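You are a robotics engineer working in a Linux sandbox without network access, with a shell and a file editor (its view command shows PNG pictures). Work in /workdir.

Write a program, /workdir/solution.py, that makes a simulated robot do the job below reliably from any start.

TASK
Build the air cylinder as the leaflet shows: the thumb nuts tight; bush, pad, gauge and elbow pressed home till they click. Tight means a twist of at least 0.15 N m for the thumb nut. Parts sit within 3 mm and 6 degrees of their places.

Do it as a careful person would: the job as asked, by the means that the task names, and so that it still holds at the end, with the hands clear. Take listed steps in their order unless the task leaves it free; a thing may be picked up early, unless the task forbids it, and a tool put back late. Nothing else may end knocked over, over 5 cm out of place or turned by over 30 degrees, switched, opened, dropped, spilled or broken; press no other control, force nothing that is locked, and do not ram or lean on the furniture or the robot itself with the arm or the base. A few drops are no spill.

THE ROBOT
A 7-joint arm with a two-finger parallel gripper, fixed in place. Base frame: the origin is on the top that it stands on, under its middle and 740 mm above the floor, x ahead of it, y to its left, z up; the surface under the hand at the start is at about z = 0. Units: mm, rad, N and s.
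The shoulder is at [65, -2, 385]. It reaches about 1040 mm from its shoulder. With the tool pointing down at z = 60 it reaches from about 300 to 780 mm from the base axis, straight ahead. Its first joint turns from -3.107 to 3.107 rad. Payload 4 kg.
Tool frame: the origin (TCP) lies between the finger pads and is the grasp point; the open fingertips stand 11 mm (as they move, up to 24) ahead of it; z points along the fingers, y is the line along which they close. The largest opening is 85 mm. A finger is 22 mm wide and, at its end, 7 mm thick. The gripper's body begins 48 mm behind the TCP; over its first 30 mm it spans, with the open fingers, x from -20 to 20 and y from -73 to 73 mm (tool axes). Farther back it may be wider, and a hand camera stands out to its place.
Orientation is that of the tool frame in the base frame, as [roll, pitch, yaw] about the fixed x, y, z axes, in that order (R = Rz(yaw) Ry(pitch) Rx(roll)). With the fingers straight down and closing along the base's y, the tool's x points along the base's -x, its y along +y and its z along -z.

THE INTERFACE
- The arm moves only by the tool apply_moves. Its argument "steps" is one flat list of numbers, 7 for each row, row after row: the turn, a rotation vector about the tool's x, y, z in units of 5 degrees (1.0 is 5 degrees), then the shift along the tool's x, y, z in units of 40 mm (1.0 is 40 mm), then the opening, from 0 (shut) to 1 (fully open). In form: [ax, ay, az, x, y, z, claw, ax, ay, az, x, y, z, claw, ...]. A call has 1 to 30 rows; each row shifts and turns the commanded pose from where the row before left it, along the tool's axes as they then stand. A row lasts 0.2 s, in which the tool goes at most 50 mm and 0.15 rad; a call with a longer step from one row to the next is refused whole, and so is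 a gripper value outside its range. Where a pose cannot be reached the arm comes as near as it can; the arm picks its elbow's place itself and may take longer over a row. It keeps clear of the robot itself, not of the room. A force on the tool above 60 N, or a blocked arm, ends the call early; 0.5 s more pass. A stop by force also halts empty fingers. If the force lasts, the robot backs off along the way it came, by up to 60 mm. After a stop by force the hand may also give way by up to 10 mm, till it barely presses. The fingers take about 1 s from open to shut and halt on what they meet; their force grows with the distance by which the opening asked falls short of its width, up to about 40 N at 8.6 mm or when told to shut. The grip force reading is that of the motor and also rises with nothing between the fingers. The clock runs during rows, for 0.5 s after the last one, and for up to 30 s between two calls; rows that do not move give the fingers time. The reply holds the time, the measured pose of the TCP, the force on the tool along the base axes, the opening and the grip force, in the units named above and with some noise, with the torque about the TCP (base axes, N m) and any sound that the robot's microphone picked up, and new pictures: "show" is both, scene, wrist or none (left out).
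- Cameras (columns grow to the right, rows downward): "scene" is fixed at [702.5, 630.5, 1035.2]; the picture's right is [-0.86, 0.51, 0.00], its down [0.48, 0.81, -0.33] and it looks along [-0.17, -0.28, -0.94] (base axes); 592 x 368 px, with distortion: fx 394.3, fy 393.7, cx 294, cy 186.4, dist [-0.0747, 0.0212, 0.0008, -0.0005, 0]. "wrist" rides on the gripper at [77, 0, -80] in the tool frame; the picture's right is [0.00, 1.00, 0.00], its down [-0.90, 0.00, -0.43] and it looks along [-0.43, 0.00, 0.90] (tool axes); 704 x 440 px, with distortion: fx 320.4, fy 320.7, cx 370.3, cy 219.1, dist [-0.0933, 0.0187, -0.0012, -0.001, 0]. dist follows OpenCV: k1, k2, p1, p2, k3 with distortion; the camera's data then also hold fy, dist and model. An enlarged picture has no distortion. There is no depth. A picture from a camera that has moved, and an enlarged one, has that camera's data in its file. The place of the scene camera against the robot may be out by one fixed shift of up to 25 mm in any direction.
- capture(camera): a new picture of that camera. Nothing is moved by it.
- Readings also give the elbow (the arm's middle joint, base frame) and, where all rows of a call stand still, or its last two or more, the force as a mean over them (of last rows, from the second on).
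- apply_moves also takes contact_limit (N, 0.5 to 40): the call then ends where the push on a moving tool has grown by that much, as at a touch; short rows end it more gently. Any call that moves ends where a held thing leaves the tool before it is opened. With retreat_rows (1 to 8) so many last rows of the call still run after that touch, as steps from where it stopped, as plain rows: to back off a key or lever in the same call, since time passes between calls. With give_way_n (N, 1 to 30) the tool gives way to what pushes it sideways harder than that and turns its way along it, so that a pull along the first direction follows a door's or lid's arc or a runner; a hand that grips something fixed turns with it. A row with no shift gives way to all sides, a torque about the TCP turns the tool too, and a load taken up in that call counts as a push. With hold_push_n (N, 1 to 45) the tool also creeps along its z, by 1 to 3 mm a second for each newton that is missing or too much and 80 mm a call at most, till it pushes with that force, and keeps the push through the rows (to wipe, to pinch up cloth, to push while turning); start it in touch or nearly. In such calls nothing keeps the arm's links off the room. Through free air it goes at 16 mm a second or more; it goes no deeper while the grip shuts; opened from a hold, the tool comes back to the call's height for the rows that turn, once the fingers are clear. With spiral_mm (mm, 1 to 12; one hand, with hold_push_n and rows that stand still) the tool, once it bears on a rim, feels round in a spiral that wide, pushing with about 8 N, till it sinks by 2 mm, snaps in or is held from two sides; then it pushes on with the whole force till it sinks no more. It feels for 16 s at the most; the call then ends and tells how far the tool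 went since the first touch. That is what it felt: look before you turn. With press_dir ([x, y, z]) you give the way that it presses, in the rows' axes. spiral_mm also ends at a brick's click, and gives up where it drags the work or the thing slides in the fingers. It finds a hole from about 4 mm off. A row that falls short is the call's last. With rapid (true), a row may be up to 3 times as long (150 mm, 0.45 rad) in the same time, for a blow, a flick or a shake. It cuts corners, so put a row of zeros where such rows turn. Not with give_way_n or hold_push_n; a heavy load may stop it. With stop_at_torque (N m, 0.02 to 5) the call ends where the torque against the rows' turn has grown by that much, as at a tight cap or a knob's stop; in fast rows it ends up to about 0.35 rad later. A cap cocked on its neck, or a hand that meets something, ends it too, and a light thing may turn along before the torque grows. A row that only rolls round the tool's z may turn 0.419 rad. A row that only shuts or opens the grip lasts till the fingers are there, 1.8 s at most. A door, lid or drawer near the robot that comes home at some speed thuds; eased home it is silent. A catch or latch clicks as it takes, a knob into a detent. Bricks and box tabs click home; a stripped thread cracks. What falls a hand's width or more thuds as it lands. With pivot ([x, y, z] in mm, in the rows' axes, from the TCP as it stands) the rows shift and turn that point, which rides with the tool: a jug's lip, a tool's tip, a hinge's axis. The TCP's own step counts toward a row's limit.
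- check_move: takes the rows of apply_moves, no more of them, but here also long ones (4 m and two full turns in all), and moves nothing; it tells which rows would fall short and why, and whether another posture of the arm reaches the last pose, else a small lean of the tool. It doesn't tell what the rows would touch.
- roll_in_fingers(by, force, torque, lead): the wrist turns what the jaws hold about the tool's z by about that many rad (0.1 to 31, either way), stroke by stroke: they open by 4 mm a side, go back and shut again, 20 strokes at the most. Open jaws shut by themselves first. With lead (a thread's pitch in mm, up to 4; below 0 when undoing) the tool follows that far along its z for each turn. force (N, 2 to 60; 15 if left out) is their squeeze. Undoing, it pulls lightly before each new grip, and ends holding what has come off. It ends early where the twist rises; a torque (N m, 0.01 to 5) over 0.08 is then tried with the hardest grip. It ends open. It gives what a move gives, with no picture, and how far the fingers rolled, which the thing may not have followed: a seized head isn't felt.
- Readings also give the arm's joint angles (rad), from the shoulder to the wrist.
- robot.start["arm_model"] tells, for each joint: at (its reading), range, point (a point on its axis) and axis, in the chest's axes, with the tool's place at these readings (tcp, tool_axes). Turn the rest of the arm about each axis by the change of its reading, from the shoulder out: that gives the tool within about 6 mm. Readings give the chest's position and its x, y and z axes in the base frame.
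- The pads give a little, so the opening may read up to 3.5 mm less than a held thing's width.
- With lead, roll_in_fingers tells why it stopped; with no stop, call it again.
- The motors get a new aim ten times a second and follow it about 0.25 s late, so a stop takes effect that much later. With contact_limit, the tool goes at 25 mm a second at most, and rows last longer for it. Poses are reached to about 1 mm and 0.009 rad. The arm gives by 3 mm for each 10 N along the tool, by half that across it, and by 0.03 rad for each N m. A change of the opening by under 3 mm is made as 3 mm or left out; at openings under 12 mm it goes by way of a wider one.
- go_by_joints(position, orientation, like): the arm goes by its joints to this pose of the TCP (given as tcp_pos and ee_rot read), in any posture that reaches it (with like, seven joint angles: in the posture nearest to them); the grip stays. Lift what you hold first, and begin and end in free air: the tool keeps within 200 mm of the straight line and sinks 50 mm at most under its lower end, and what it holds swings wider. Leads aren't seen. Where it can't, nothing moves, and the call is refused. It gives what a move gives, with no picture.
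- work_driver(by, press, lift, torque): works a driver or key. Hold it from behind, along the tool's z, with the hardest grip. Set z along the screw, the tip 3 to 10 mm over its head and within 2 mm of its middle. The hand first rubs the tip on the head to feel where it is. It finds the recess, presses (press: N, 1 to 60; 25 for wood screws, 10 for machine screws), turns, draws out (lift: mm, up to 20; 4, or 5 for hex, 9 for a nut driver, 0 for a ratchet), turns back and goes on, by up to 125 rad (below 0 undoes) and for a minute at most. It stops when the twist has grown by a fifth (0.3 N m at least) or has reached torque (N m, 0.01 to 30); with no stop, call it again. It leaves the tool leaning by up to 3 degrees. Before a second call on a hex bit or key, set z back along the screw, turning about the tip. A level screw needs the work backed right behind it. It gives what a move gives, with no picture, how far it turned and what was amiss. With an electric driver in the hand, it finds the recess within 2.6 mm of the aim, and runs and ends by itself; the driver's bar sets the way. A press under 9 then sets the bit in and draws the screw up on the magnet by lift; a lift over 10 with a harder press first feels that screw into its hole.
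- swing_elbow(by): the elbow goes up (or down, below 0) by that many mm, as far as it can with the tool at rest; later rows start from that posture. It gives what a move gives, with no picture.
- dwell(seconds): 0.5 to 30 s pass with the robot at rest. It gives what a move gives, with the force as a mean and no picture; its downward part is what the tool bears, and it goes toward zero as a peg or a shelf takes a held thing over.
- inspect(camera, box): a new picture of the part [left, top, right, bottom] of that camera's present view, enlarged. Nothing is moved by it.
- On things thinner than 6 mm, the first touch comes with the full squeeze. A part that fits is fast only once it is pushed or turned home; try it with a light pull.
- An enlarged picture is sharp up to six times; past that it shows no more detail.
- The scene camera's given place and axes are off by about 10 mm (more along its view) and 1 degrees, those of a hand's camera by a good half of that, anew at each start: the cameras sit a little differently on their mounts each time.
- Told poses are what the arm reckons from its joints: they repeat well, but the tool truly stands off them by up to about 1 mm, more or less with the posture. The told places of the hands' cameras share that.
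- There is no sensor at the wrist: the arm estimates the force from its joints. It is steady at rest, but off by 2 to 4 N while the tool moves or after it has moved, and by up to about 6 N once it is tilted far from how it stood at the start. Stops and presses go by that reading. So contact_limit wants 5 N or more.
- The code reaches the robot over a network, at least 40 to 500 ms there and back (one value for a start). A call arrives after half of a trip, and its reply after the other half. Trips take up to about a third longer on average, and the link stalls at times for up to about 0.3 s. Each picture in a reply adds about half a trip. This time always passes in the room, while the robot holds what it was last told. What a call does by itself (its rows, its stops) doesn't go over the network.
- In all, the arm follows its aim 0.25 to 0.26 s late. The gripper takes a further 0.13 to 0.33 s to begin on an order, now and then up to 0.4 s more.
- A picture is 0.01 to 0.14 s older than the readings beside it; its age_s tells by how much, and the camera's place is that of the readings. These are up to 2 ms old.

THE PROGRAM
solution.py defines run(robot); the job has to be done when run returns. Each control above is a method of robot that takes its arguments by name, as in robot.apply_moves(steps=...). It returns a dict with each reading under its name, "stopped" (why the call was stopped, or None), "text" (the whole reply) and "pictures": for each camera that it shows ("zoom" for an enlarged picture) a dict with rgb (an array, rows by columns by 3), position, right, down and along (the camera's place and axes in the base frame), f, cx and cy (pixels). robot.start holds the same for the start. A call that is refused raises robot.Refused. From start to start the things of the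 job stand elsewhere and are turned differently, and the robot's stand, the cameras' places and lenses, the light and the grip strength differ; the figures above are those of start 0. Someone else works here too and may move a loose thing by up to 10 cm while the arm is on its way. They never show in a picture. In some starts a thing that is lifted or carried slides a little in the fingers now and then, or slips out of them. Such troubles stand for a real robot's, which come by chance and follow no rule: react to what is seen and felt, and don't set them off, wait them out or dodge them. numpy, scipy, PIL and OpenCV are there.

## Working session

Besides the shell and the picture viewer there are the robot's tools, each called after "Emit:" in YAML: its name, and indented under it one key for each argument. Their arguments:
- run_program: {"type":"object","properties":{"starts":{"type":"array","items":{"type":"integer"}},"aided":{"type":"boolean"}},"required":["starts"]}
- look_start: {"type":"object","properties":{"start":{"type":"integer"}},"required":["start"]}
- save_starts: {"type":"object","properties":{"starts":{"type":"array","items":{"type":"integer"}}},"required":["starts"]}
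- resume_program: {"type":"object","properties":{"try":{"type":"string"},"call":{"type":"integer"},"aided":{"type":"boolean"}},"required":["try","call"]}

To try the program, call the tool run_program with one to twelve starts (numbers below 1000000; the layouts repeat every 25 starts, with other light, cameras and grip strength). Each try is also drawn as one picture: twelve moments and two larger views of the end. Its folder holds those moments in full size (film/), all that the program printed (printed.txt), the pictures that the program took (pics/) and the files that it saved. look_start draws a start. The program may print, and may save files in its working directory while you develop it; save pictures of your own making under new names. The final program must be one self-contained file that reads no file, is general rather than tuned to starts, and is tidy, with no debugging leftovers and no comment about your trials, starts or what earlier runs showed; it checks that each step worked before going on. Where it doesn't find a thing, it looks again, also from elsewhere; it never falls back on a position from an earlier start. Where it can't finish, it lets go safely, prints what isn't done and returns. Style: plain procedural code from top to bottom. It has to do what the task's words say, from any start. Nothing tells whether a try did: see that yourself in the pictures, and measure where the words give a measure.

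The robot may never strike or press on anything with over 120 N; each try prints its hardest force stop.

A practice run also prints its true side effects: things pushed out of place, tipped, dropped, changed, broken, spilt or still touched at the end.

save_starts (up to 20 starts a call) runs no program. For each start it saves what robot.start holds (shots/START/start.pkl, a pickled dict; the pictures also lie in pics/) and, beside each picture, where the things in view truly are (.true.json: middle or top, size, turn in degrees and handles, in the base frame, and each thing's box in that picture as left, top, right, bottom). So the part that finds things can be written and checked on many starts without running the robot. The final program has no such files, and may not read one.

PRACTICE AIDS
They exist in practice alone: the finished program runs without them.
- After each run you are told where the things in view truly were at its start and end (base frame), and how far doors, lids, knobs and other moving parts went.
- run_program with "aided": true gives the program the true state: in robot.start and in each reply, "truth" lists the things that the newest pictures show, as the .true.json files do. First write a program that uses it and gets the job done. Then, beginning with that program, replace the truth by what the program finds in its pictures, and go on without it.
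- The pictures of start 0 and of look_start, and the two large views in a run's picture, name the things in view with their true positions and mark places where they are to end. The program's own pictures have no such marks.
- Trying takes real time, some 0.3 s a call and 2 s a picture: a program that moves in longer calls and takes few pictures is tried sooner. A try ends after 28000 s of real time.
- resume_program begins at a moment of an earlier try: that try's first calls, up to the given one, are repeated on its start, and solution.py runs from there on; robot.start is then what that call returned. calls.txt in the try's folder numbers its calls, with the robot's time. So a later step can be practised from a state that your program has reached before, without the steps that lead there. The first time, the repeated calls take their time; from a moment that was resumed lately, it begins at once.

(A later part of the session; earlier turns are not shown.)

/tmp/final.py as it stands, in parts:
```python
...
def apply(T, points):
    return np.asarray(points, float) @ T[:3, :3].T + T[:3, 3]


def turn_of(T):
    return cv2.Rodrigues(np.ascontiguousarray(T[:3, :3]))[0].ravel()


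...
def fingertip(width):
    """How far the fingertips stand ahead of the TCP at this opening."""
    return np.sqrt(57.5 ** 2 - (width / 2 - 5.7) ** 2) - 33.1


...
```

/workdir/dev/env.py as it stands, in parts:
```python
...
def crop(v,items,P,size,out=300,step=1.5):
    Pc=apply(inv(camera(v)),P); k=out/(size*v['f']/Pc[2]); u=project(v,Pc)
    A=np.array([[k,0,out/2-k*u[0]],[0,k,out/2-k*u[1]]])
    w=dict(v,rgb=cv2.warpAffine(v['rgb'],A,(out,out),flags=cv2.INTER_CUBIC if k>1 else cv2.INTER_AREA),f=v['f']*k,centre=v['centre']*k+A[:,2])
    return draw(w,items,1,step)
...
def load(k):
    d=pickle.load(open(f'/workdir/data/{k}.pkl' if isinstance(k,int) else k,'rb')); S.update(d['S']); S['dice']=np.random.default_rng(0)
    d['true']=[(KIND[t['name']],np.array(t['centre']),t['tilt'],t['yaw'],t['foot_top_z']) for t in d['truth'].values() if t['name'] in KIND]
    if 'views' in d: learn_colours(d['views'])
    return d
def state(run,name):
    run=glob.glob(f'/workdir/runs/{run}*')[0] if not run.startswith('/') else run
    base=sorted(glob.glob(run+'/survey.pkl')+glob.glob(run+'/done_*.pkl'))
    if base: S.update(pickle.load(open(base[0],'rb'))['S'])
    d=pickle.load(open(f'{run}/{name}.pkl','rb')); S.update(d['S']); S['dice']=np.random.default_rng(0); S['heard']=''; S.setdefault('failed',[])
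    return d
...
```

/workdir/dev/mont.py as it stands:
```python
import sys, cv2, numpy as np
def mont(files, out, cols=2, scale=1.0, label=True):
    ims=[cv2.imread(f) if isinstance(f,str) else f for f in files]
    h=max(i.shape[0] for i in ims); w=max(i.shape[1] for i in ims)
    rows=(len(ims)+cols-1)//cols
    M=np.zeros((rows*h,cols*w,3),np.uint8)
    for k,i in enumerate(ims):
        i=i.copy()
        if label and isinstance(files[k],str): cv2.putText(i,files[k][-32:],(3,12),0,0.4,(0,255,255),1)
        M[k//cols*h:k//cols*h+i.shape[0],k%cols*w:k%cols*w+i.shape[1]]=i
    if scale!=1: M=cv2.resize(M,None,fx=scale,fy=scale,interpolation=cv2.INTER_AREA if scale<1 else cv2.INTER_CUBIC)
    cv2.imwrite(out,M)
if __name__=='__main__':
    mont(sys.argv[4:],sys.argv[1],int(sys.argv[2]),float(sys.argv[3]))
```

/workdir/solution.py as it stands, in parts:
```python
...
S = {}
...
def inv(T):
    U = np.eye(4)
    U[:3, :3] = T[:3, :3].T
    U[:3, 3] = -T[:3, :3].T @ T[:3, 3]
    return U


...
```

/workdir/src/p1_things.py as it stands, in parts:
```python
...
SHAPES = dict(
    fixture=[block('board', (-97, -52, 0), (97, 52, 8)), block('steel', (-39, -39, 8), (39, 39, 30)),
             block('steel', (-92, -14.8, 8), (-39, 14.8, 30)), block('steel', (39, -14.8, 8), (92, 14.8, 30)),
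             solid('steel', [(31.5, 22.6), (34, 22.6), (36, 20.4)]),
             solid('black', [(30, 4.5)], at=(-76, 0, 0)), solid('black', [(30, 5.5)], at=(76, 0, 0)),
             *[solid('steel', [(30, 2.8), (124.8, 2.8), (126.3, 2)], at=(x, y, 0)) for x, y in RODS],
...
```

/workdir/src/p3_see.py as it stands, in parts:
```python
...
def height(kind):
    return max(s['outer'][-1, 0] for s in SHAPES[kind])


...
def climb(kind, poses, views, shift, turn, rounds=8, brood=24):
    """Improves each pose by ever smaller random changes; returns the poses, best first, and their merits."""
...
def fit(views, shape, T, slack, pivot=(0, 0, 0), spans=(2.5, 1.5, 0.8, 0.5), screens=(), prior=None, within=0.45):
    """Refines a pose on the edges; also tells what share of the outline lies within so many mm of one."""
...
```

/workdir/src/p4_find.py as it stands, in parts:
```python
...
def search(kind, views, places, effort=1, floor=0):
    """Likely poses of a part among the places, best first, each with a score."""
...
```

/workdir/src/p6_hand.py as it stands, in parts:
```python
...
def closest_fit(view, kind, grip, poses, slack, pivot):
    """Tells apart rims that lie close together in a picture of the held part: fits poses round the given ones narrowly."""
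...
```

View /tmp/p.png

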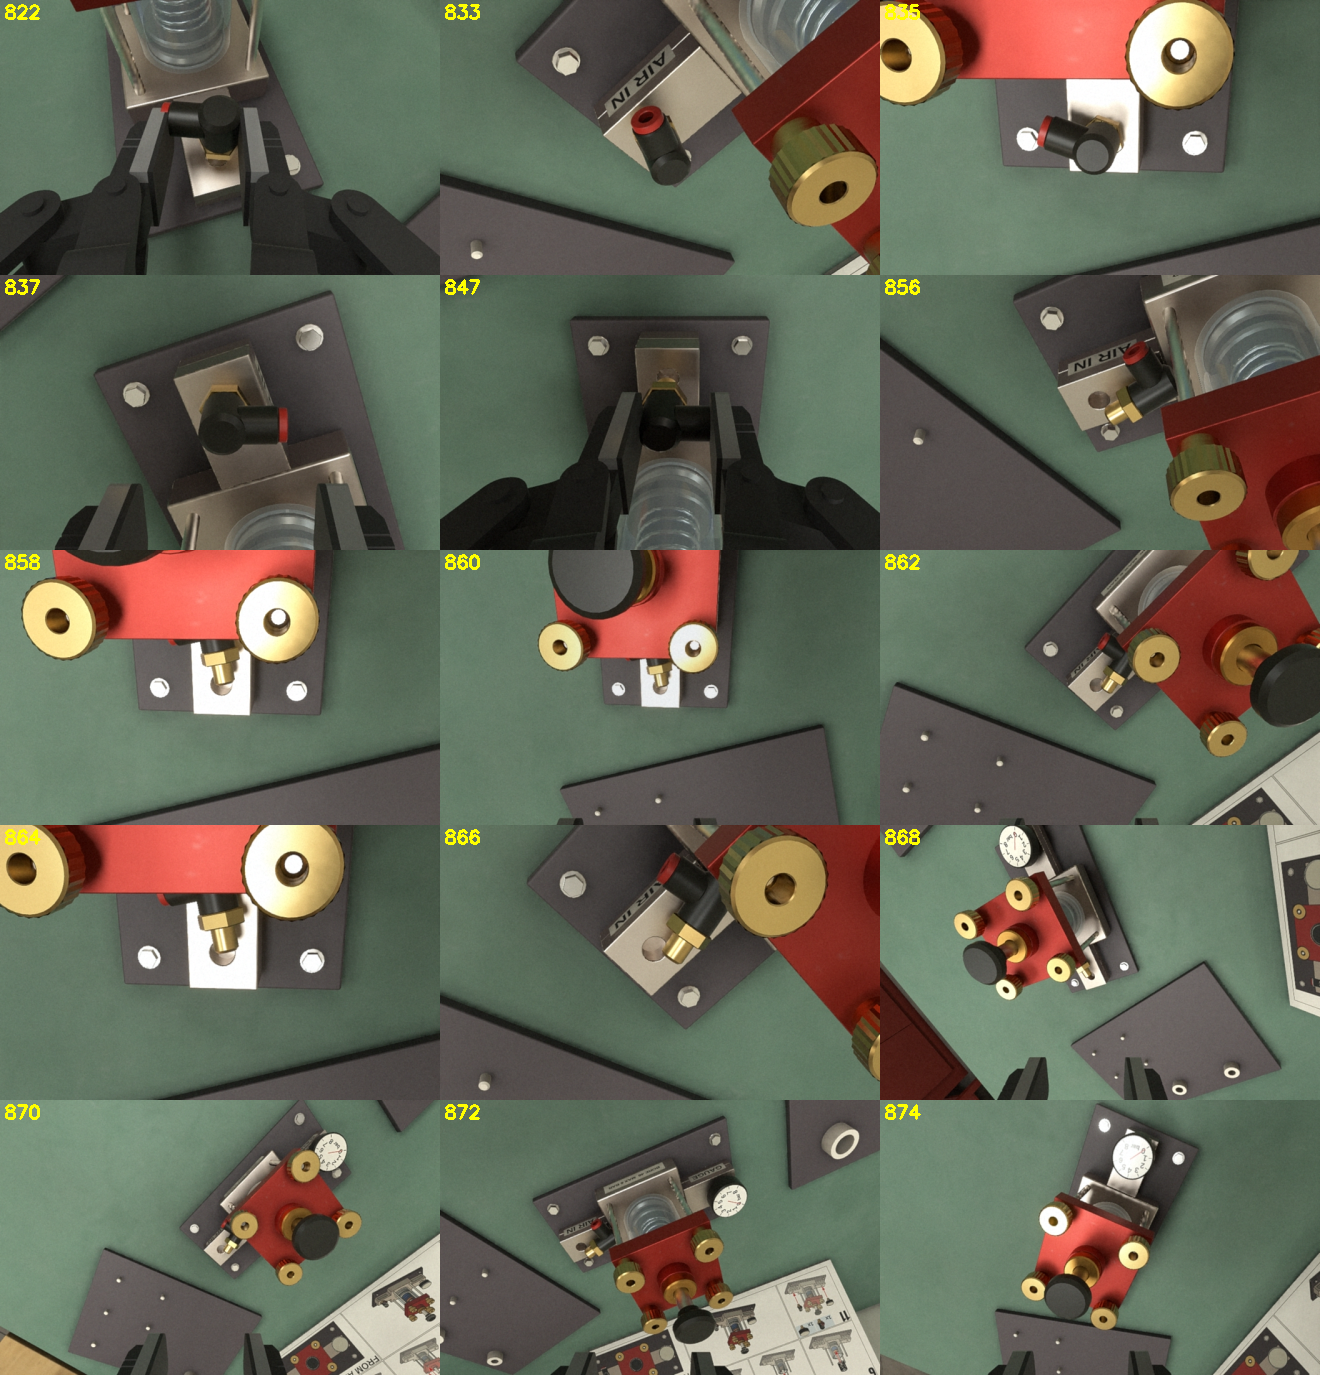

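```bash
cd /workdir && cat > dev/k1.py <<'EOF'
exec(open('/workdir/dev/env.py').read())
rows=[]
for a in sys.argv[1:]:
    run,name=a.split(':')
    d=state(run,name); v=d['views'][0]; kind=d['kind']
    own=dict(v,tool=np.eye(4)); g=d['grip']; T=d['found']
    c=apply(g,Z*height(kind)/2)
    rows.append(np.hstack([crop(own,[],c,46,420),crop(own,[(SHAPES[kind],g)],c,46,420,1.0),crop(own,[(SHAPES[kind],T)],c,46,420,1.0)]))
cv2.imwrite('/tmp/p.png',np.vstack(rows))
EOF
python3 dev/k1.py 041_start302:load847 041_start309:load905; grep -H -A2 "load elbow" runs/041*/log.txt | grep "load\|lowered" | cut -c14-140
```

```text
t300/log.txt:[925 2013s] load elbow 0.84 0.82 shift [ 0.5 -0.2 -0.5] turn [0.2 0.8 0.1] w 16.80
t300/log.txt:[947 2054s] load elbow 0.86 0.86 shift [-0.2 -0.9  0.3] turn [-0.8  0.6 -0.3] w 27.10
t300/log.txt-[949 2058s] lowered to 21.19 of 20 off [0.1 0.1] F [-1.9 -1.1  6.6]
t300/log.txt:[968 2108s] load elbow 0.81 0.78 shift [-0.7 -0.2  1.1] turn [-0.1  0.4  0. ] w 26.70
t300/log.txt-[972 2114s] lowered to 28.34 of 20 off [-0.5  0.4] F [-0.2 -0.7  2. ]
t301/log.txt:[849 1694s] load elbow 0.81 0.82 shift [-0.6  0.1  0.1] turn [-0.3  2.1  0.3] w 16.50
t301/log.txt:[872 1739s] load elbow 0.86 0.86 shift [-0.3 -0.6  0.4] turn [-0.2  0.9  0.1] w 27.20
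t301/log.txt-[876 1744s] lowered to 21.66 of 20 off [-0.3  0.1] F [0.7 1.5 4.3]
t301/log.txt:[899 1774s] load elbow 0.81 0.80 shift [-1.   0.2  1. ] turn [-0.1 -0.2 -0. ] w 26.90
t301/log.txt-[903 1779s] lowered to 28.89 of 20 off [-1.1  0.6] F [-2.7  1.2  0.5]
t302/log.txt:[822 1717s] load elbow 0.66 0.64 shift [ 0.  -0.4 -0.3] turn [-0.3 -1.2  0.8] w 27.20
t302/log.txt-[826 1723s] lowered to 28.68 of 20 off [0.  0.8] F [ 0.  -0.4  1. ]
t302/log.txt:[847 1767s] load elbow 0.79 0.77 shift [-3.3 -0.8  3.3] turn [-1.1  2.  -0.2] w 26.80
t302/log.txt-[851 1772s] lowered to 25.38 of 20 off [-0.1 -0.6] F [ 2.5 -2.4  1. ]
t303/log.txt:[811 1847s] load elbow 0.85 0.86 shift [ 0.2 -0.3  0.7] turn [-0.1  1.3  0.2] w 16.50
t303/log.txt:[836 1903s] load elbow 0.81 0.86 shift [ 0.2 -0.4  0.7] turn [-0.4  0.7  0.5] w 27.20
t303/log.txt-[840 1910s] lowered to 21.31 of 20 off [0. 0.] F [ 0.2 -0.6  3. ]
t303/log.txt:[859 1944s] load elbow 0.80 0.80 shift [-0.  -0.2 -0.1] turn [ 0.1  0.7 -0. ] w 26.90
t303/log.txt-[863 1950s] lowered to 20.82 of 20 off [ 0.2 -0.2] F [-2.3  1.3  3.9]
t304/log.txt:[806 1728s] load elbow 0.80 0.80 shift [0.7 0.1 0.3] turn [-0.1  0.6  0.4] w 37.40
t304/log.txt:[828 1768s] load elbow 0.81 0.83 shift [-0.3  0.2  0.1] turn [-0.4  1.6  0.4] w 27.40
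t304/log.txt-[832 1773s] lowered to 20.95 of 20 off [-0.4 -0.2] F [ 0.1 -1.6 -0.1]
t305/log.txt:[960 2051s] load elbow 0.84 0.82 shift [-0.2 -0.2 -0.1] turn [0.2 0.3 0.2] w 10.00
t305/log.txt:[984 2095s] load elbow 0.85 0.89 shift [-0.4 -0.2  0. ] turn [-0.5  1.5  0.7] w 27.20
t305/log.txt-[988 2101s] lowered to 21.33 of 20 off [-0.5  0.7] F [-5.9 -2.6  3.6]
t305/log.txt:[1016 2155s] load elbow 0.78 0.77 shift [-0.  -0.4  0. ] turn [-0.1 -0.2  0.2] w 26.80
t305/log.txt-[1020 2161s] lowered to 21.31 of 20 off [-0.5  0.4] F [-4.1 -1.   4.5]
t306/log.txt:[910 1801s] load elbow 0.85 0.85 shift [-0.6 -0.6  0.6] turn [0.1 1.8 0.1] w 16.50
t306/log.txt:[932 1847s] load elbow 0.86 0.83 shift [ 0.2 -1.   0.1] turn [-0.   1.2 -0.1] w 27.30
t306/log.txt-[936 1852s] lowered to 20.88 of 20 off [-0.2  0.2] F [ 2.1 -1.   5.2]
t306/log.txt:[957 1890s] load elbow 0.78 0.76 shift [-0.1 -0.3  0.8] turn [-0.2 -0.4  0.1] w 26.70
t306/log.txt-[961 1895s] lowered to 19.60 of 20 off [ 1.3 -0.4] F [3.7 0.9 0.5]
t307/log.txt:[988 2056s] load elbow 0.81 0.81 shift [-0.5  0.2  1.1] turn [0.3 0.7 0.5] w 16.80
t307/log.txt:[1011 2095s] load elbow 0.79 0.79 shift [-0.3 -0.1  1.4] turn [-0.4  0.5  0.4] w 27.20
t307/log.txt-[1015 2101s] lowered to 20.91 of 20 off [ 0.1 -0.2] F [-1.4  0.5  7.2]
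t307/log.txt:[1038 2134s] load elbow 0.80 0.80 shift [0.1 0.3 1.2] turn [ 0.3  1.2 -0.2] w 26.90
t307/log.txt-[1040 2138s] lowered to 19.60 of 20 off [-0.2 -0.2] F [-0.8  0.3  4.3]
t308/log.txt:[791 1642s] load elbow 0.70 0.68 shift [-0.4 -0.5  0.1] turn [-0.4 -1.6 -0.4] w 16.90
t308/log.txt:[814 1687s] load elbow 0.80 0.86 shift [ 0.4 -0.9 -1.5] turn [-0.1 -0.3  1.3] w 27.40
t308/log.txt-[816 1691s] lowered to 22.30 of 20 off [ 0.  -0.3] F [ 0.9 -0.5  5.9]
t308/log.txt:[846 1741s] load elbow 0.78 0.77 shift [-1.1 -0.9  0.2] turn [ 0.2  0.1 -0.1] w 27.40
t308/log.txt-[850 1747s] lowered to 21.72 of 20 off [-0.5  1. ] F [-0.8  1.6  3.8]
t309/log.txt:[847 1765s] load elbow 0.81 0.76 shift [-0.4 -0.8  1.2] turn [ 0.2 -0.5  0.2] w 16.40
t309/log.txt:[871 1803s] load elbow 0.84 0.86 shift [-0.7 -1.1  1.8] turn [0.3 0.3 1.6] w 27.30
t309/log.txt-[875 1808s] lowered to 20.94 of 20 off [0.9 1.2] F [-0.8  0.   3. ]
t309/log.txt:[905 1858s] load elbow 0.78 0.78 shift [-2.2 -1.1  2.6] turn [ 0.2  2.7 -0.2] w 26.80
t309/log.txt-[907 1861s] lowered to 29.08 of 20 off [-0.4  0.2] F [-0.7 -1.7  1.1]
t309/log.txt:[929 1893s] load elbow 0.74 0.72 shift [-2.2 -1.1  2.3] turn [ 0.3  2.4 -0.3] w 27.30
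t309/log.txt-[933 1899s] lowered to 29.33 of 20 off [ 0.6 -0.6] F [-0.2 -1.4 -0.3]
t310/log.txt:[102 294s] load elbow 0.75 0.77 shift [-0.8 -0.2  0.8] turn [ 0.1  0.2 -0.1] w 9.90
t310/log.txt:[856 1905s] load elbow 0.88 0.86 shift [ 0.  -0.7 -0.3] turn [-0.3  1.2  0.3] w 27.30
t310/log.txt-[858 1909s] lowered to 21.07 of 20 off [0.4 0.8] F [-0.7  0.9  3.6]
t311/log.txt:[811 1666s] load elbow 0.91 0.92 shift [-0.8 -0.4  0.6] turn [-0.2  6.7  0.1] w 36.70
t311/log.txt:[834 1703s] load elbow 0.81 0.77 shift [ 0.1 -0.6 -0.5] turn [0.  2.4 0.1] w 27.10
t311/log.txt-[838 1709s] lowered to 20.74 of 20 off [0.8 0. ] F [-1.3  0.3  5.6]
t311/log.txt:[870 1762s] load elbow 0.78 0.77 shift [-1.  -0.7  2.6] turn [ 0.3  2.1 -0.2] w 26.90
t311/log.txt-[872 1765s] lowered to 28.70 of 20 off [-0.   0.2] F [-1.4 -0.4 -0.5]
```

View /tmp/p.png

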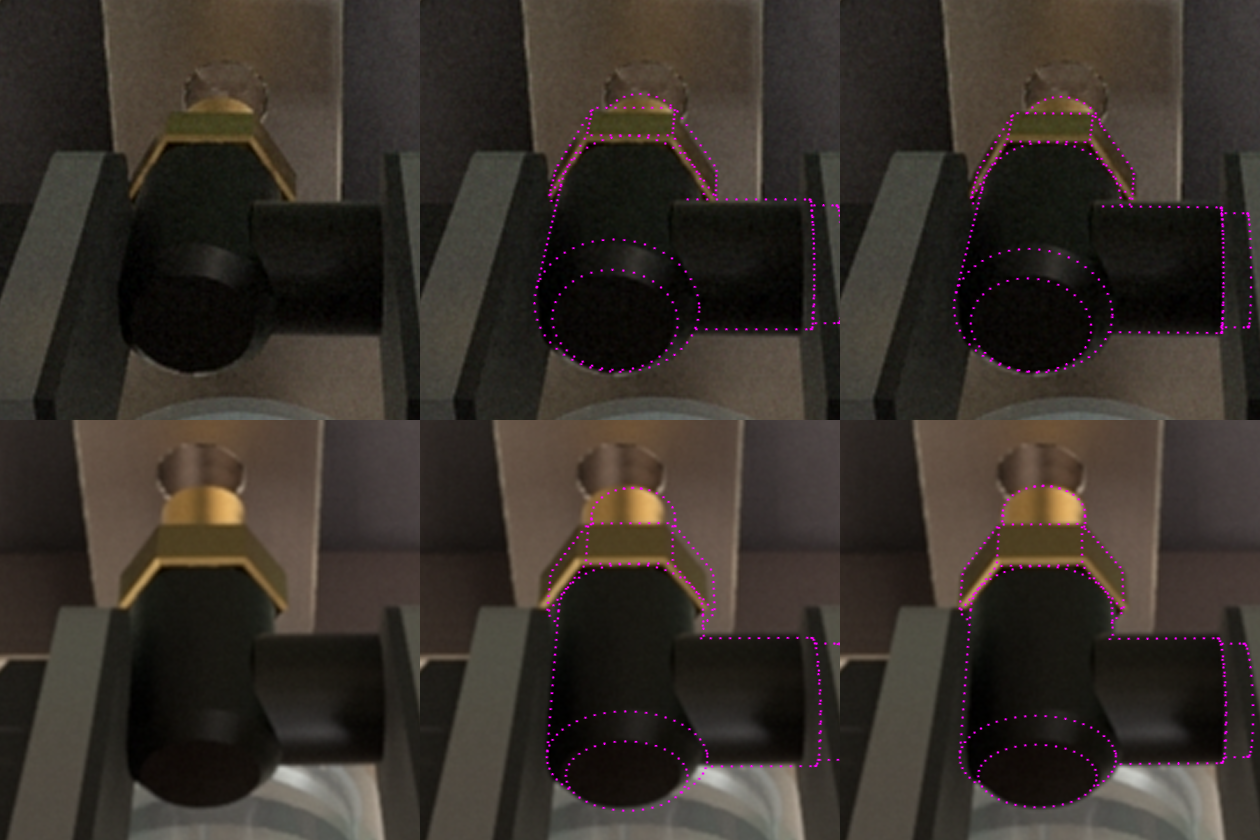

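```bash
cd /workdir && cat > /tmp/t.py <<'EOF'
import re,glob,numpy as np
for f in sorted(glob.glob('runs/03[6-9]*/log.txt')+glob.glob('runs/04*/log.txt')):
    L=[l for l in open(f).read().split('\n') if '<' not in l[:22]]
    ch=[i for i,l in enumerate(L) if 'check elbow' in l]
    pr=[i for i,l in enumerate(L) if ' touch ' in l and ch and i>ch[0]]
    if not pr: continue
    i=pr[0]; a=[k for k in ch if k<i]; b=[k for k in ch if k>i]
    if not a or not b: continue
    y=lambda l: float(re.findall(r'-?\d+\.\d*',l)[-1])
    m=re.search(r'mean force: (\[.*?\]) torque: (\[.*?\])',L[i+1])
    print(f[9:17],'pre %5.1f post %5.1f d %5.1f'%(y(L[a[-1]]),y(L[b[-1]]),y(L[b[-1]])-y(L[a[-1]])),'slant',L[i].split()[-1],len(pr),m and m[1],m and m[2].split()[-1]) if abs(y(L[b[-1]])-y(L[a[-1]]))>0.9 or L[i].split()[-1] not in('0.00',) else print(f[14:17],'%.1f'%y(L[b[-1]]),end='; ')
print()
for f in sorted(glob.glob('runs/03[6-9]*/log.txt')+glob.glob('runs/04*/log.txt')):
    L=[l for l in open(f).read().split('\n') if '<' not in l[:22]]
    for i,l in enumerate(L):
        m=re.search(r'(lowered|spiral) to ([\d.]+)( of 20)?',l)
        if m and 23.2<float(m[2])<28:
            print(f[9:17],l[:60],'||',L[i+1][:70],'||',L[i+2][:70])
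EOF
python3 /tmp/t.py
```

```text
start200 pre  -3.3 post  -3.7 d  -0.4 slant -0.15 1 [-7.6, -5.93, 36.81] 0.14]
201 -0.2; 202 -3.3; 203 0.5; 205 -1.6; 221 0.7; 209 -0.1; 213 1.2; 217 -2.5; start220 pre   0.1 post   1.2 d   1.1 slant -0.15 1 [-10.54, -7.38, 36.08] -0.37]
222 -0.8; 240 -3.0; start250 pre   3.4 post   4.9 d   1.5 slant 0.00 1 [-8.59, -6.19, 37.15] -0.04]
251 1.3; 253 -0.4; 255 -2.5; 256 -0.2; 258 0.4; 261 0.3; 262 0.8; 268 -1.9; 269 0.4; 273 -0.9; 277 -0.3; 279 -0.1; 284 1.6; start285 pre  -0.2 post  -0.2 d   0.0 slant -0.15 1 [-9.06, -7.68, 37.44] -0.13]
288 0.0; 289 1.1; 290 0.9; start291 pre  -0.3 post  -0.3 d   0.0 slant -0.15 1 [-9.37, -8.43, 36.06] -0.22]
292 2.0; 296 0.6; 297 -1.1; start300 pre  -6.1 post   0.4 d   6.5 slant 0.00 1 [-8.86, -7.05, 37.96] 0.02]
start301 pre  -5.5 post   0.2 d   5.7 slant -0.15 1 [-12.96, -4.45, 37.23] 0.14]
303 0.3; 304 -2.4; 305 0.1; 306 2.4; 307 -0.2; 308 -0.6; start309 pre   1.8 post   5.0 d   3.2 slant -0.15 1 [-12.99, 4.13, 36.04] -0.14]
310 -2.7; 311 0.3; 
start205 [1099 2436s] lowered to 27.76 of 20 off [-0.2 -0.2] F [-0.2  || [1106 2446s] check elbow 2 1.69 [ 0.2  0.5 -1.3] [ 0.4  0.1 -1.5] || [1110 2455s] touch [ 0.8  0.2 -7.4] [-1.1 -0.4  4.7] room 4.50 slant 0
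start240 [868 1650s] lowered to 27.71 of 20 off [-0.4 -0.4] F [ 1.2   || [876 1661s] touch [ 0.8  0.3 -6.9] [ 1.1 -0.1  5.6] room 4.12 slant 0. || [877 1664s] pressed [ 0.6  0.4 -8.1] tcp_pos: [606.3, 173.4, 77.7] mea
start240 [948 1798s] lowered to 27.31 of 20 off [0.3 0.7] F [ 0.5 -1. || [955 1810s] check elbow 2 0.18 [ 1.3 -0.3  1.5] [ 0.7 -2.4  4.3] || [959 1817s] check elbow 2 0.10 [ 1.  -0.4  2.6] [ 0.7 -1.8  3.6]
start250 [1238 2791s] lowered to 27.11 of 20 off [1.1 0.6] F [ 0.3 -3 || [1245 2804s] check elbow 2 1.63 [-0.3  1.2 -1.5] [0.5 0.6 8. ] || [1249 2812s] locate elbow 48.50 [1.22, 0.15]
start269 [898 1864s] lowered to 27.32 of 20 off [-0.4 -0.2] F [-0.5   || [905 1872s] check elbow 2 1.62 [-0.2  0.3 -1.7] [ 0.4 -0.1  0.6] || [910 1881s] touch [ 0.9 -0.2 -6.4] [-2.5  0.5  5.7] room 4.22 slant 0.
start277 [751 1550s] lowered to 27.37 of 20 off [0.1 0.3] F [ 0.1  0. || [757 1559s] touch [ 0.5  0.  -7.9] [-0.1  2.   3.6] room 5.33 slant 0. || [758 1562s] pressed [ 1.1 -0.2 -9. ] tcp_pos: [607.4, 174.7, 78.1] mea
start277 [835 1712s] lowered to 27.08 of 20 off [-0.9 -0.1] F [0.6 2. || [842 1724s] check elbow 2 0.13 [2.4 0.1 2. ] [ 0.7 -5.6  7.2] || [846 1733s] check elbow 2 0.07 [1.2 0.5 2.7] [ 2.7 -2.7  6.6]
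start277 [910 1862s] lowered to 26.26 of 20 off [ 0.6 -0.1] F [-1.5   || [917 1874s] check elbow 2 0.13 [ 1.9 -0.3  1.8] [ 0.5 -4.   4.8] || [921 1882s] check elbow 2 0.06 [ 1.3 -0.6  2.7] [ 0.4 -2.2  2.6]
start279 [1183 2393s] lowered to 27.89 of 20 off [ 0.3 -0.2] F [-1.4  || [1190 2406s] locate elbow 48.50 [0.09] || [1194 2414s] locate elbow 170 [1.49, 1.48, 0.84, 0.05]
start279 [1253 2520s] lowered to 27.80 of 20 off [ 0.5 -0.1] F [-1.1  || [1260 2530s] check elbow 2 1.44 [-0.1  0.4 -1.1] [-1.1 -0.1  0. ] || [1263 2540s] touch [ 0.3  0.1 -6.5] [-1.2 -1.   4.5] room 4.20 slant 0
start302 [851 1772s] lowered to 25.38 of 20 off [-0.1 -0.6] F [ 2.5 - || [858 1785s] check elbow 2 0.06 [-1.4  0.2  2. ] [2.1 1.5 7.2] || [862 1790s] check elbow 2 -0.05 [-1.2  1.3  3.6] [3.4 1.6 2. ]
```

```bash
cd /workdir && cat src/p5_plan.py
```

```text
# ---------------------------------------------------------------- planning how to hold a part

LIES = [(0, 0), (0, PI), (PI, 0), (PI, PI)]


def grips(kind):
    """Ways to hold a part: the tool's poses in the part's frame, the widths held, and costs."""
    if ('grips', kind) not in S:
        found, body = [], cloud(kind)
        body = body[body[:, 1] > -19.3] if kind == 'elbow' else body
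        for (width, low, high, base), slant in itertools.product(GRIPS[kind], np.radians(np.arange(-180, 180, 15))):
            tip, axis = fingertip(width), np.outer(np.arange(low + 0.25, high, 0.5), Z)
            boxes = hand_boxes(width + 2)[:11]
            for x, z in itertools.product(np.arange(-9, 10, 3), np.arange(high + 5, low - 6, -1 - (high - low) // 13)):
                T = frame((x, 0, z), Y * slant) @ DOWN @ frame(-tip * Z)
                p = apply(inv(T), axis)
                on = (abs(p[:, 0]) < 10.5) & (p[:, 2] < tip - 0.5) & (p[:, 2] > tip - 30)
                if on.sum() >= 9 and gap(base @ T, boxes, body) > 0.6:
                    cost = 15 / min(on.sum(), 40) + abs(p[on, 0].mean()) / 15 + axis[on, 2].mean() / 150
                    found += [(base @ T @ spin(Z, a), width, cost + (width < 15 and kind == 'elbow'))
                              for a in ((0, PI) if kind == 'elbow' else (0,))]
        S['grips', kind] = [np.array(column) for column in zip(*found)]
    return S['grips', kind]


def twins(kind, T):
    """The poses in which a part looks as it does at T, starting from one whose y is level if a grip would leave it so."""
    count = dict(cap=4, elbow=1).get(kind, 24)
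    if kind == 'elbow' and abs(T[2, 0]) > 0.97:
        T = T @ spin(Z, np.arctan(T[2, 1] / T[2, 0]))
    if count == 24:
        level = np.cross(Z, T[:3, 2]) if abs(T[2, 2]) < 0.995 else S['fixture'][:3, 1]
        T = T @ spin(Z, heading(level @ T[:3, :3]) - PI / 2)
    return [T @ spin(Z, a) for a in np.arange(count) * 2 * PI / count]


def lowest(kind, T):
    return apply(T, cloud(kind))[:, 2].min()


def site(thing, poses, floor, rises, backs=(), margins=(4,), costs=0.0):
    """A place where a part is to be taken or left.

    The part may have any of the poses. The fingertips stay over the floor, and open by one of the margins. The hand
    needs room higher up by each of the rises, and farther back along its fingers by each of the backs."""
    points = obstacles(poses[0][:3, 3], thing)
    return dict(kind=thing['kind'], poses=np.array(poses), floor=floor, rises=rises, backs=backs, margins=margins, costs=costs,
                points=points[np.linalg.norm(points - poses[0][:3, 3], axis=1) < 480], straight=False)


def site_of(thing):
    kind, T = thing['kind'], thing['pose']
    return site(thing, twins(kind, T), max(0, lowest(kind, T) - 0.5), (0, 12, 25), (15, 35, 60), (7, 3))


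def seat_site(thing, seat, yaws=(0,)):
    kind = thing['kind']
    arrives, _, let_go, ends = HEIGHTS[kind]
    poses = [T for yaw in yaws for T in twins(kind, frame((let_go - ends) * Z) @ seat @ spin(Z, yaw))]
    floor = dict(nut=126.5, tube=100.5, ring=100.5, spring=100.5).get(kind, 0)
    costs = np.minimum(6 * np.abs(yaws), 1.5 + 0.3 * np.abs(yaws))
    place = site(thing, poses, floor, np.linspace(0, arrives - let_go + 30, 7), costs=costs)
    return dict(place, straight=kind == 'piston')


def bench(thing):
    """A bare place on the table with room to lean the hand either way across it, and that way's heading."""
    bare, points = S['bare'][::7], obstacles(S['fixture'][:3, 3], thing)
    room = cKDTree(points[:, :2]).query(bare[:, :2])[0].clip(0, 110)
    own = apply(inv(S['fixture']), bare)
    appeal = room - abs(np.linalg.norm(bare, axis=1) - 540) / 5 - np.linalg.norm(own, axis=1) / 12 - own[:, 1].clip(0) / 3
    bare = bare[np.argsort(-appeal - S['dice'].uniform(0, 15, len(appeal)))]
    for spot, skew in itertools.product(bare[:400:4], (0, 0.4, -0.4)):
        yaw = heading(spot - SHOULDER) + PI / 2 + skew
        tools = [frame(spot + 40 * Z, Z * a) @ spin(Y, -1) @ DOWN for a in (yaw, yaw + PI)]
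        if postures(tools)[0].max() < 0.5 and min(gap(T, hand_boxes(50), points) for T in tools) > 25:
            return spot, yaw
    return bare[0], heading(bare[0]) + PI / 2


def bench_site(thing, tilt, spot, yaw, lies=LIES):
    """The site for putting a part down at a tilt; one that is laid on its side may be let go just over the table."""
    kind, poses, costs = thing['kind'], [], []
    for (turn, roll), drop in itertools.product(lies, (0, 2, 4) if tilt % 180 else (0,)):
        R = spin(Z, yaw + turn) @ spin(Y, np.radians(tilt)) @ spin(Z, roll)
        T = placed(R, spot - apply(R, middle(kind)) * (1, 1, 0) + (drop - lowest(kind, R)) * Z)
        poses += [T] if tilt % 180 or kind == 'elbow' else [T @ spin(Z, a + roll / 4) for a in (0, 0.4, 1.6, 2)]
        costs += [0.25 * drop] * (len(poses) - len(costs))
    return site(thing, poses, 0, (0, 25, 60), costs=np.array(costs))


def roll_cost(rolls):
    return 0.05 * rolls ** 2 + 3 * (abs(rolls) - 2.5).clip(0)


def rough_costs(place):
    """For every grip and every pose of the site: the tool's pose, and a cost from its lean, height and wrist roll."""
    holds, widths, _ = grips(place['kind'])
    tools = place['poses'] @ holds[:, None]
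    up = tools[..., 2, :3]
    over = (tools[..., 2, 3] - place['floor'] + up[..., 2] * fingertip(widths)[:, None] - abs(up[..., 0]) * 11
            - abs(up[..., 1]) * (widths[:, None] / 2 + 7 + place['margins'][-1]))
    lean = np.arccos((-up[..., 2]).clip(-1, 1))
    fine = (lean < 1.15) & (over > 1.4)
    if place['straight']:
        fine &= (abs(holds[:, :2, 2:]).max((1, 2)) < 1e-6)[:, None]
    costs = np.full(fine.shape, np.inf)
    strains, rolls = postures(tools[fine])
    strains = np.maximum(strains, postures(frame(place['rises'][-2] * Z) @ tools[fine])[0])
    if place['backs']:
        near, far = (postures(tools[fine] @ frame(-back * Z))[0] for back in place['backs'][1:])
        strains = np.maximum(strains, near) + np.isinf(far)
    costs[fine] = (place['costs'] + lean ** 2 + 0.7 / over.clip(1))[fine] + strains + roll_cost(rolls)
    failures = sum((np.linalg.norm(tools[..., :3, 3] - T[:3, 3], axis=-1) < 30)
                   & ((tools[..., :3, :3] * T[:3, :3]).sum((-1, -2)) > 2.88) for T in S['failed'])
    return tools, costs + np.where(failures > 2, np.inf, 5 * failures)


def crowding(place, tools, widths):
    """A quick cost for how near to other things the fingers and the camera come at many tool poses."""
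    balls = [(x, y, z, 3) for x in (-8, 0, 8) for y in (-6.5, 6.5) for z in (-3, -12)]
    balls += [(0, y, z, r) for y, z, r in ((16, -52, 12), (-16, -52, 12), (35, -100, 19), (-35, -100, 19))]
    balls = np.array(balls + [(80, 0, -117, 14), (-43, 0, -123, 12)], float)
    P = balls[:, :3] + widths[:, None, None] / 2 * np.outer(np.sign(balls[:, 1]), Y) + fingertip(widths)[:, None, None] * Z
    P = P @ tools[:, :3, :3].transpose(0, 2, 1) + tools[:, None, :3, 3]
    room = (cKDTree(place['points']).query(P, distance_upper_bound=32)[0] - balls[:, 3]).min(1)
    return np.where((room > 1) & ((P[:, 12:, 2] - balls[12:, 3]).min(1) > 1), 2.5 / room.clip(1, 10), np.inf)


def checked(place, tool, width):
    """The true cost of crowding for one tool pose, and the opening with which it is least."""
    way = [frame(rise * Z) @ tool for rise in place['rises']] + [tool @ frame(-back * Z) for back in place['backs']]
    options = []
    for margin in place['margins']:
        boxes, least = np.vstack([hand_boxes(width + 2 * margin), hand_boxes(width)[:2]]), 10
        for number, T in enumerate(way):
            room = min(gap(T, boxes, place['points']), clearance(T, boxes[2:-2], place['points'][:0]))
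            least = min(least, room + number if room > 1.2 else 0)
            if not least:
                break
        options.append((2.5 / least + 0.1 * (place['margins'][0] - margin) if least else np.inf, width + 2 * margin))
        if least > 6:
            break
    return min(options)


def best_move(start, end):
    """The cheapest grip that works at both sites, as the width held and the tool pose and opening at each; or None."""
    _, widths, own = grips(start['kind'])
    sites, openings = (start, end), {}
    tools, rough = zip(*map(rough_costs, sites))
    costs = [c.copy() for c in rough]
    for side in (1, 0):
        k = np.isfinite(costs[side]) & np.isfinite(costs[1 - side].min(1))[:, None]
        costs[side][k] += crowding(sites[side], tools[side][k], widths[k.nonzero()[0]])
    for _ in range(900):
        totals = own + costs[0].min(1) + costs[1].min(1)
        if np.isinf(totals.min()):
            return None
        g = totals.argmin()
        keys = [(side, g, costs[side][g].argmin()) for side in (0, 1)]
        if all(key in openings for key in keys):
            take, leave = [dict(tool=tools[side][g, i], pose=sites[side]['poses'][i], opening=openings[side, g, i])
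                           for side, g, i in keys]
            return dict(take=take, leave=leave, width=widths[g], cost=totals.min())
        side, g, i = next(key for key in keys if key not in openings)
        extra, openings[side, g, i] = checked(sites[side], tools[side][g, i], widths[g])
        costs[side][g, i] = rough[side][g, i] + extra - 0.1
        for side, g, i in openings:
            costs[side][g, i] -= 0.01
    return None


def askew(pose, seat):
    return heading((inv(seat) @ pose)[:3, 0])


def stands_in(thing, seat):
    """Whether a part stands in its seat, though perhaps not yet home or facing the right way."""
    kind, off = thing['kind'], inv(seat) @ thing['pose']
    highest = ENGAGED[kind] - HEIGHTS[kind][3] if kind in ENGAGED else 3
    return np.hypot(*off[:2, 3]) < 2.5 and -3 < off[2, 3] < highest and off[2, 2] > 0.99


def beside_outlet(hand, pose, side, points):
    """The pose in which the shut fingertips, turned as given, touch one side of the elbow's outlet; None without room."""
    if 'outlet' not in S:
        S['outlet'] = skin(SHAPES['elbow'][:4], 1.5)[0]
    boxes, T = hand_boxes(0), placed(hand, apply(pose, (0, -18, 23.5))) @ frame(-fingertip(0) * Z)
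    push = 1e-9 - side * pose[:3, 0] @ T[:3, :3]
    a, b = ((end - apply(inv(T) @ pose, S['outlet'])) / push for end in (boxes[1, 0], boxes[0, 1]))
    near, far = np.minimum(a, b).max(1), np.maximum(a, b)
    last = far[np.where(far.min(1) > near, far.min(1), -np.inf).argmax()]
    way = [frame(side * last.min() * pose[:3, 0] + rise * Z) @ T for rise in (0, 20, 40)]
    fine = abs(push[last.argmin()]) > 0.55 and postures(way)[0].max() < 1 and all(gap(T, boxes, points) > 2 for T in way)
    return way[0] if fine else None


def swivel_stroke(elbow, seat, yaw):
    """The longest way along which the fingertips can push the outlet of the elbow in its port from a yaw to the front."""
    side, points, longest = np.sign(yaw), obstacles(seat[:3, 3], elbow), []
    poses = [seat @ spin(Z, side * k * PI / 12) for k in range(int(abs(yaw) * 12 / PI + 1.7), -1, -1)]
    for lean, bearing, twist in itertools.product((0.15, 0.3, 0.43), (0, -0.6, 0.6, -PI / 2), np.arange(4) * PI / 2):
        hand = seat @ spin(Z, bearing) @ spin(Y, lean) @ spin(Z, twist) @ DOWN
        way = list(itertools.takewhile(lambda T: T is not None, (beside_outlet(hand, pose, side, points) for pose in poses)))
        if len(way) > max(2, len(longest)) and not any(np.allclose(T, way[0]) for T in S['failed']):
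            longest = way
        if len(longest) == len(poses):
            break
    return longest


def port_site(elbow, seat):
    """The elbow may go into its port facing any way from which it can then be brought to the front."""
    if 'yaws' not in S:
        S['yaws'] = [0, -PI / 12, PI / 12] + [yaw for side in (1, -1) for yaw in itertools.takewhile(
            lambda yaw: swivel_stroke(elbow, seat, yaw), side * np.arange(2, 13) * PI / 12)]
    if stands_in(elbow, seat):
        off = abs(askew(elbow['pose'], seat))
        return seat_site(elbow, seat, [0] + [yaw for yaw in np.arange(-12, 12) * PI / 12 if 0 < abs(yaw) < off - 0.15])
    return seat_site(elbow, seat, S['yaws'])


def handy_lies(elbow, port, spot):
    """The ways in which the elbow can lie at a spot so that one grip takes it from there into its port."""
    pose, lies = elbow['pose'], []
    for lie in LIES:
        elbow['pose'] = bench_site(elbow, 94, *spot, [lie])['poses'][0]
        lies += [lie] if best_move(site_of(elbow), port) else []
    elbow['pose'] = pose
    return lies


def plan_move(thing, seat):
    """The next move for a part: to its seat if one grip will do, else to where it is handier to take."""
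    kind, start, end = thing['kind'], site_of(thing), None
    if seat is not None:
        yaw = askew(thing['pose'], seat)
        way = kind == 'elbow' and stands_in(thing, seat) and abs(yaw) > 0.3 and swivel_stroke(thing, seat, yaw)
        if way:
            return dict(to='front', way=way, side=np.sign(yaw))
        end = port_site(thing, seat) if kind == 'elbow' else seat_site(thing, seat)
        move = best_move(start, end)
        if move:
            return dict(move, to='port' if kind == 'elbow' and abs(askew(move['leave']['pose'], seat)) > 0.01 else 'seat')
    spot, lies = bench(thing), LIES
    if kind == 'elbow' and end:
        offers = [(place, handy_lies(thing, end, place)) for place in (spot, bench(thing), bench(thing))]
        spot, lies = max(offers, key=lambda offer: len(offer[1]))
    tilts = dict(elbow=[180, 94], cap=[0], piston=[0, 98]).get(kind, [0, 90, 180])
    for tilt, ways in [(94, lies)] * bool(kind == 'elbow' and lies) + [(tilt, LIES) for tilt in tilts]:
        move = best_move(start, bench_site(thing, tilt, *spot, ways))
        if move:
            return dict(move, to='bench')
    poses = [spin(Z, yaw) @ placed(T, (0, 0, 0)) for yaw in np.arange(12) * PI / 6 for T in start['poses'][::6]]
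    move = best_move(start, site(thing, [placed(R, spot[0] - lowest(kind, R) * Z) for R in poses], 0, (0, 25, 60)))
    return move and dict(move, to='bench')


def fingertips_on(point, shift, points):
    """The most upright pose of the shut fingertips on a point from which they have room to make a shift; or None."""
    boxes, options = hand_boxes(0), [(-np.inf, None)]
    for lean, bearing, twist in itertools.product(np.arange(7) * 0.19, np.arange(24) * PI / 12, np.arange(4) * PI / 2):
        R = spin(Z, bearing) @ spin(Y, lean) @ spin(Z, twist) @ DOWN
        T = placed(R, point) @ frame(np.sign(R[2, :3].round(3)) * (11, 6.8, 0) - fingertip(0) * Z)
        way = [frame(step) @ T for step in (0 * Z, shift / 2, shift, 25 * Z)]
        if 1 - lean > max(worth for worth, _ in options) and postures(way)[0].max() < 0.5:
            room = min(gap(U, boxes, points) for U in way)
            if room > 0.4 and not any(np.allclose(T, U, atol=0.1) for U in S['failed']):
                options.append((min(room, 6) / 6 - lean, T))
    return max(options, key=lambda option: option[0])[1]


def plan_drag(thing):
    """How the fingertips, pressed on a part that no grip reaches, can draw it to a handier place."""
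    pose, body = thing['pose'], apply(thing['pose'], cloud(thing['kind']))
    centre, points, offers = body.mean(0), obstacles(body.mean(0), thing), []
    walls, bare = cKDTree(points[points[:, 2] > body[:, 2].min() + 3]), cKDTree(S['bare'])
    for way, length in itertools.product(circle(20), (45, 90)):
        rooms = [walls.query(body + step * way)[0].min() for step in (0, 5, *range(15, length + 1, 15))]
        end = centre + length * way
        if min(rooms) > min(2, rooms[0] - 0.5):
            tried = sum(angle_between(way, shift) < 0.6 for shift in thing.get('drawn', []))
            appeal = min(rooms[-1], 50) - max(0, np.linalg.norm(end) - 750) / 2 - bare.query(end)[0] / 2 - length / 5
            offers.append((appeal - 40 * tried, length * way))
    crest, moves = body[body[:, 2] > body[np.linalg.norm((body - centre)[:, :2], axis=1) < 14, 2].max() - 1], []
    for _, shift in sorted(offers, key=lambda offer: -offer[0])[:10]:
        near = crest[np.argsort(np.linalg.norm(crest - centre + 4 * unit(shift), axis=1))[:3]]
        tool = fingertips_on(near.mean(0), shift, points)
        if tool is not None:
            thing['pose'] = frame(shift) @ pose
            handy, thing['pose'] = plan_move(thing, None), pose
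            moves.insert(0 if handy else len(moves), dict(to='open', tool=tool, shift=shift))
            if handy:
                break
    return moves[0] if moves else None
```

```bash
cd /workdir && cat > dev/k3.py <<'EOF'
exec(open('/workdir/dev/env.py').read())
import re
from multiprocessing import Pool
cv2.setNumThreads(1)
def job(f):
    run,name=os.path.dirname(f),os.path.basename(f)[:-4]
    d=pickle.load(open(f,'rb'))
    if d['kind']!='elbow': return None
    d=state(run,name); v=d['views'][0]; kind=d['kind']; grip=d['grip']
    if abs(S['width']-27.2)>1.5: return None
    pivot = apply(inv(grip), Z * (fingertip(S['width']) - 6)); c=apply(grip,pivot); out=[]
    for narrow,sx in ((0,1),(3,1),(5,1),(3,0.15),(5,0.15)):
        own=dict(v,tool=np.eye(4),width=v['width']-narrow)
        slack = (sx, 0.2, 2, 0.004, 0.05, 0.004)
        first = fit([own], SHAPES[kind], grip, slack, pivot)
        guess = climb(kind, np.array([grip] * 8), [own], (3, 0.3, 4), (0.01, 0.15, 0.01), 12)[0][0]
        second = fit([own], SHAPES[kind], guess, slack, pivot)
        T=closest_fit(own,kind,grip,(first[0],second[0]),slack,pivot)
        out.append([*(apply(T,pivot)-c),np.degrees(turn_of(T@inv(grip)))[1],(inv(d['found'])@T)[2,3]])
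    L=[l for l in open(run+'/log.txt').read().split('\n') if '<' not in l[:22]]
    i=[k for k,l in enumerate(L) if l.startswith(f'[{name[4:]} ') and 'load' in l][0]
    m=[re.search(r'(?:lowered|spiral) to ([\d.]+)',l) for l in L[i+1:i+4]]
    m=[float(x[1]) for x in m if x]
    return run[-3:]+name,np.array(out),m[-1] if m else np.nan
fs=sorted(glob.glob('/workdir/runs/03[6-9]*/load*.pkl')+glob.glob('/workdir/runs/04*/load*.pkl'))
with Pool(2) as p: out=[o for o in p.map(job,fs,4) if o]
A=np.array([o[1] for o in out]); lv=np.array([o[2] for o in out]); k=lv<24
print(len(A),k.sum())
for j in range(A.shape[1]): print(j,'mean',A[:,j,:4].mean(0),'sd',A[:,j,:4].std(0),'level',np.round([(lv+A[:,j,4])[k].mean(),(lv+A[:,j,4])[k].std()],2))
for o in out:
    if abs(o[1][:,0]).max()>1.8: print(o[0],o[2],*[np.round(r[[0,2,3]],1) for r in o[1]])
EOF
time python3 dev/k3.py
```

```text
98 68
0 mean [-0.51 -0.26  0.8   0.8 ] sd [0.83 0.46 0.98 0.93] level [20.93  0.75]
1 mean [-0.34 -0.18  0.61  0.63] sd [0.66 0.36 0.8  0.74] level [20.99  0.68]
2 mean [-0.29 -0.21  0.54  0.53] sd [0.65 0.38 0.77 0.69] level [21.01  0.7 ]
3 mean [-0.16 -0.18  0.41  0.42] sd [0.46 0.37 0.83 0.86] level [21.12  0.71]
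4 mean [-0.14 -0.2   0.37  0.45] sd [0.54 0.37 0.88 0.86] level [21.12  0.74]
214load952 nan [-1.9  2.2  1.1] [-1.1  1.2  1.1] [-1.1  1.3  0.7] [-0.3  0.5 -0.4] [-0.9  1.2  0.2]
213load1017 28.48 [-1.9  2.7  2.1] [-0.6  1.2  0.7] [-0.6  1.2  0.6] [-0.1  0.6  0.2] [-0.7  1.2  0.9]
220load871 29.34 [-1.8  1.3  1.1] [-1.8  1.4  1. ] [-1.6  1.   0.7] [-2.4  2.2  1.3] [-0.3 -0.4 -0.9]
240load946 27.31 [-1.7  1.5  0.9] [-1.6  1.4  1. ] [-1.6  1.4  0.9] [-0.1 -0.  -3.3] [-2.6  2.6  2.6]
250load1263 20.0 [-1.8  4.3 -0.3] [-1.7  4.1 -0.3] [-1.6  4.1 -0.3] [-2.5  5.1  0.3] [-2.1  4.6 -0. ]
273load841 20.53 [-2.   1.2  1.8] [-0.8 -0.4 -0.1] [-1.  -0.1 -0. ] [-0.3 -1.1 -0.2] [-0.2 -1.1 -0.2]
277load906 26.26 [-2.   2.8  2.9] [ 0.5 -0.   0.3] [0.3 0.2 0.4] [-0.1  0.7  0.8] [ 0.9 -0.6  0.1]
285load924 20.68 [-2.6  2.3  1.9] [-1.9  1.4  0.8] [-1.8  1.3  0.6] [-0.1 -0.5 -1.7] [ 1.2 -2.  -3. ]
288load97 nan [-1.8  1.8 -1. ] [ 0.3 -0.5  0. ] [ 0.  -0.2 -0.1] [-0.  -0.1 -0.1] [-0.  -0.1 -0.1]
309load905 20.55 [-2.2  2.6  2.7] [-0.9  1.4  0.4] [-0.8  1.3  0.2] [-0.2  0.6 -0.5] [-0.2  0.5  0.1]
309load929 20.42 [-2.3  2.4  2.5] [-0.3  0.3 -0.1] [-1.2  1.3  0.8] [-0.2  0.2  0.1] [-0.2  0.1  0. ]
real	1m20.975s
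user	2m35.257s
sys	0m0.860s
```

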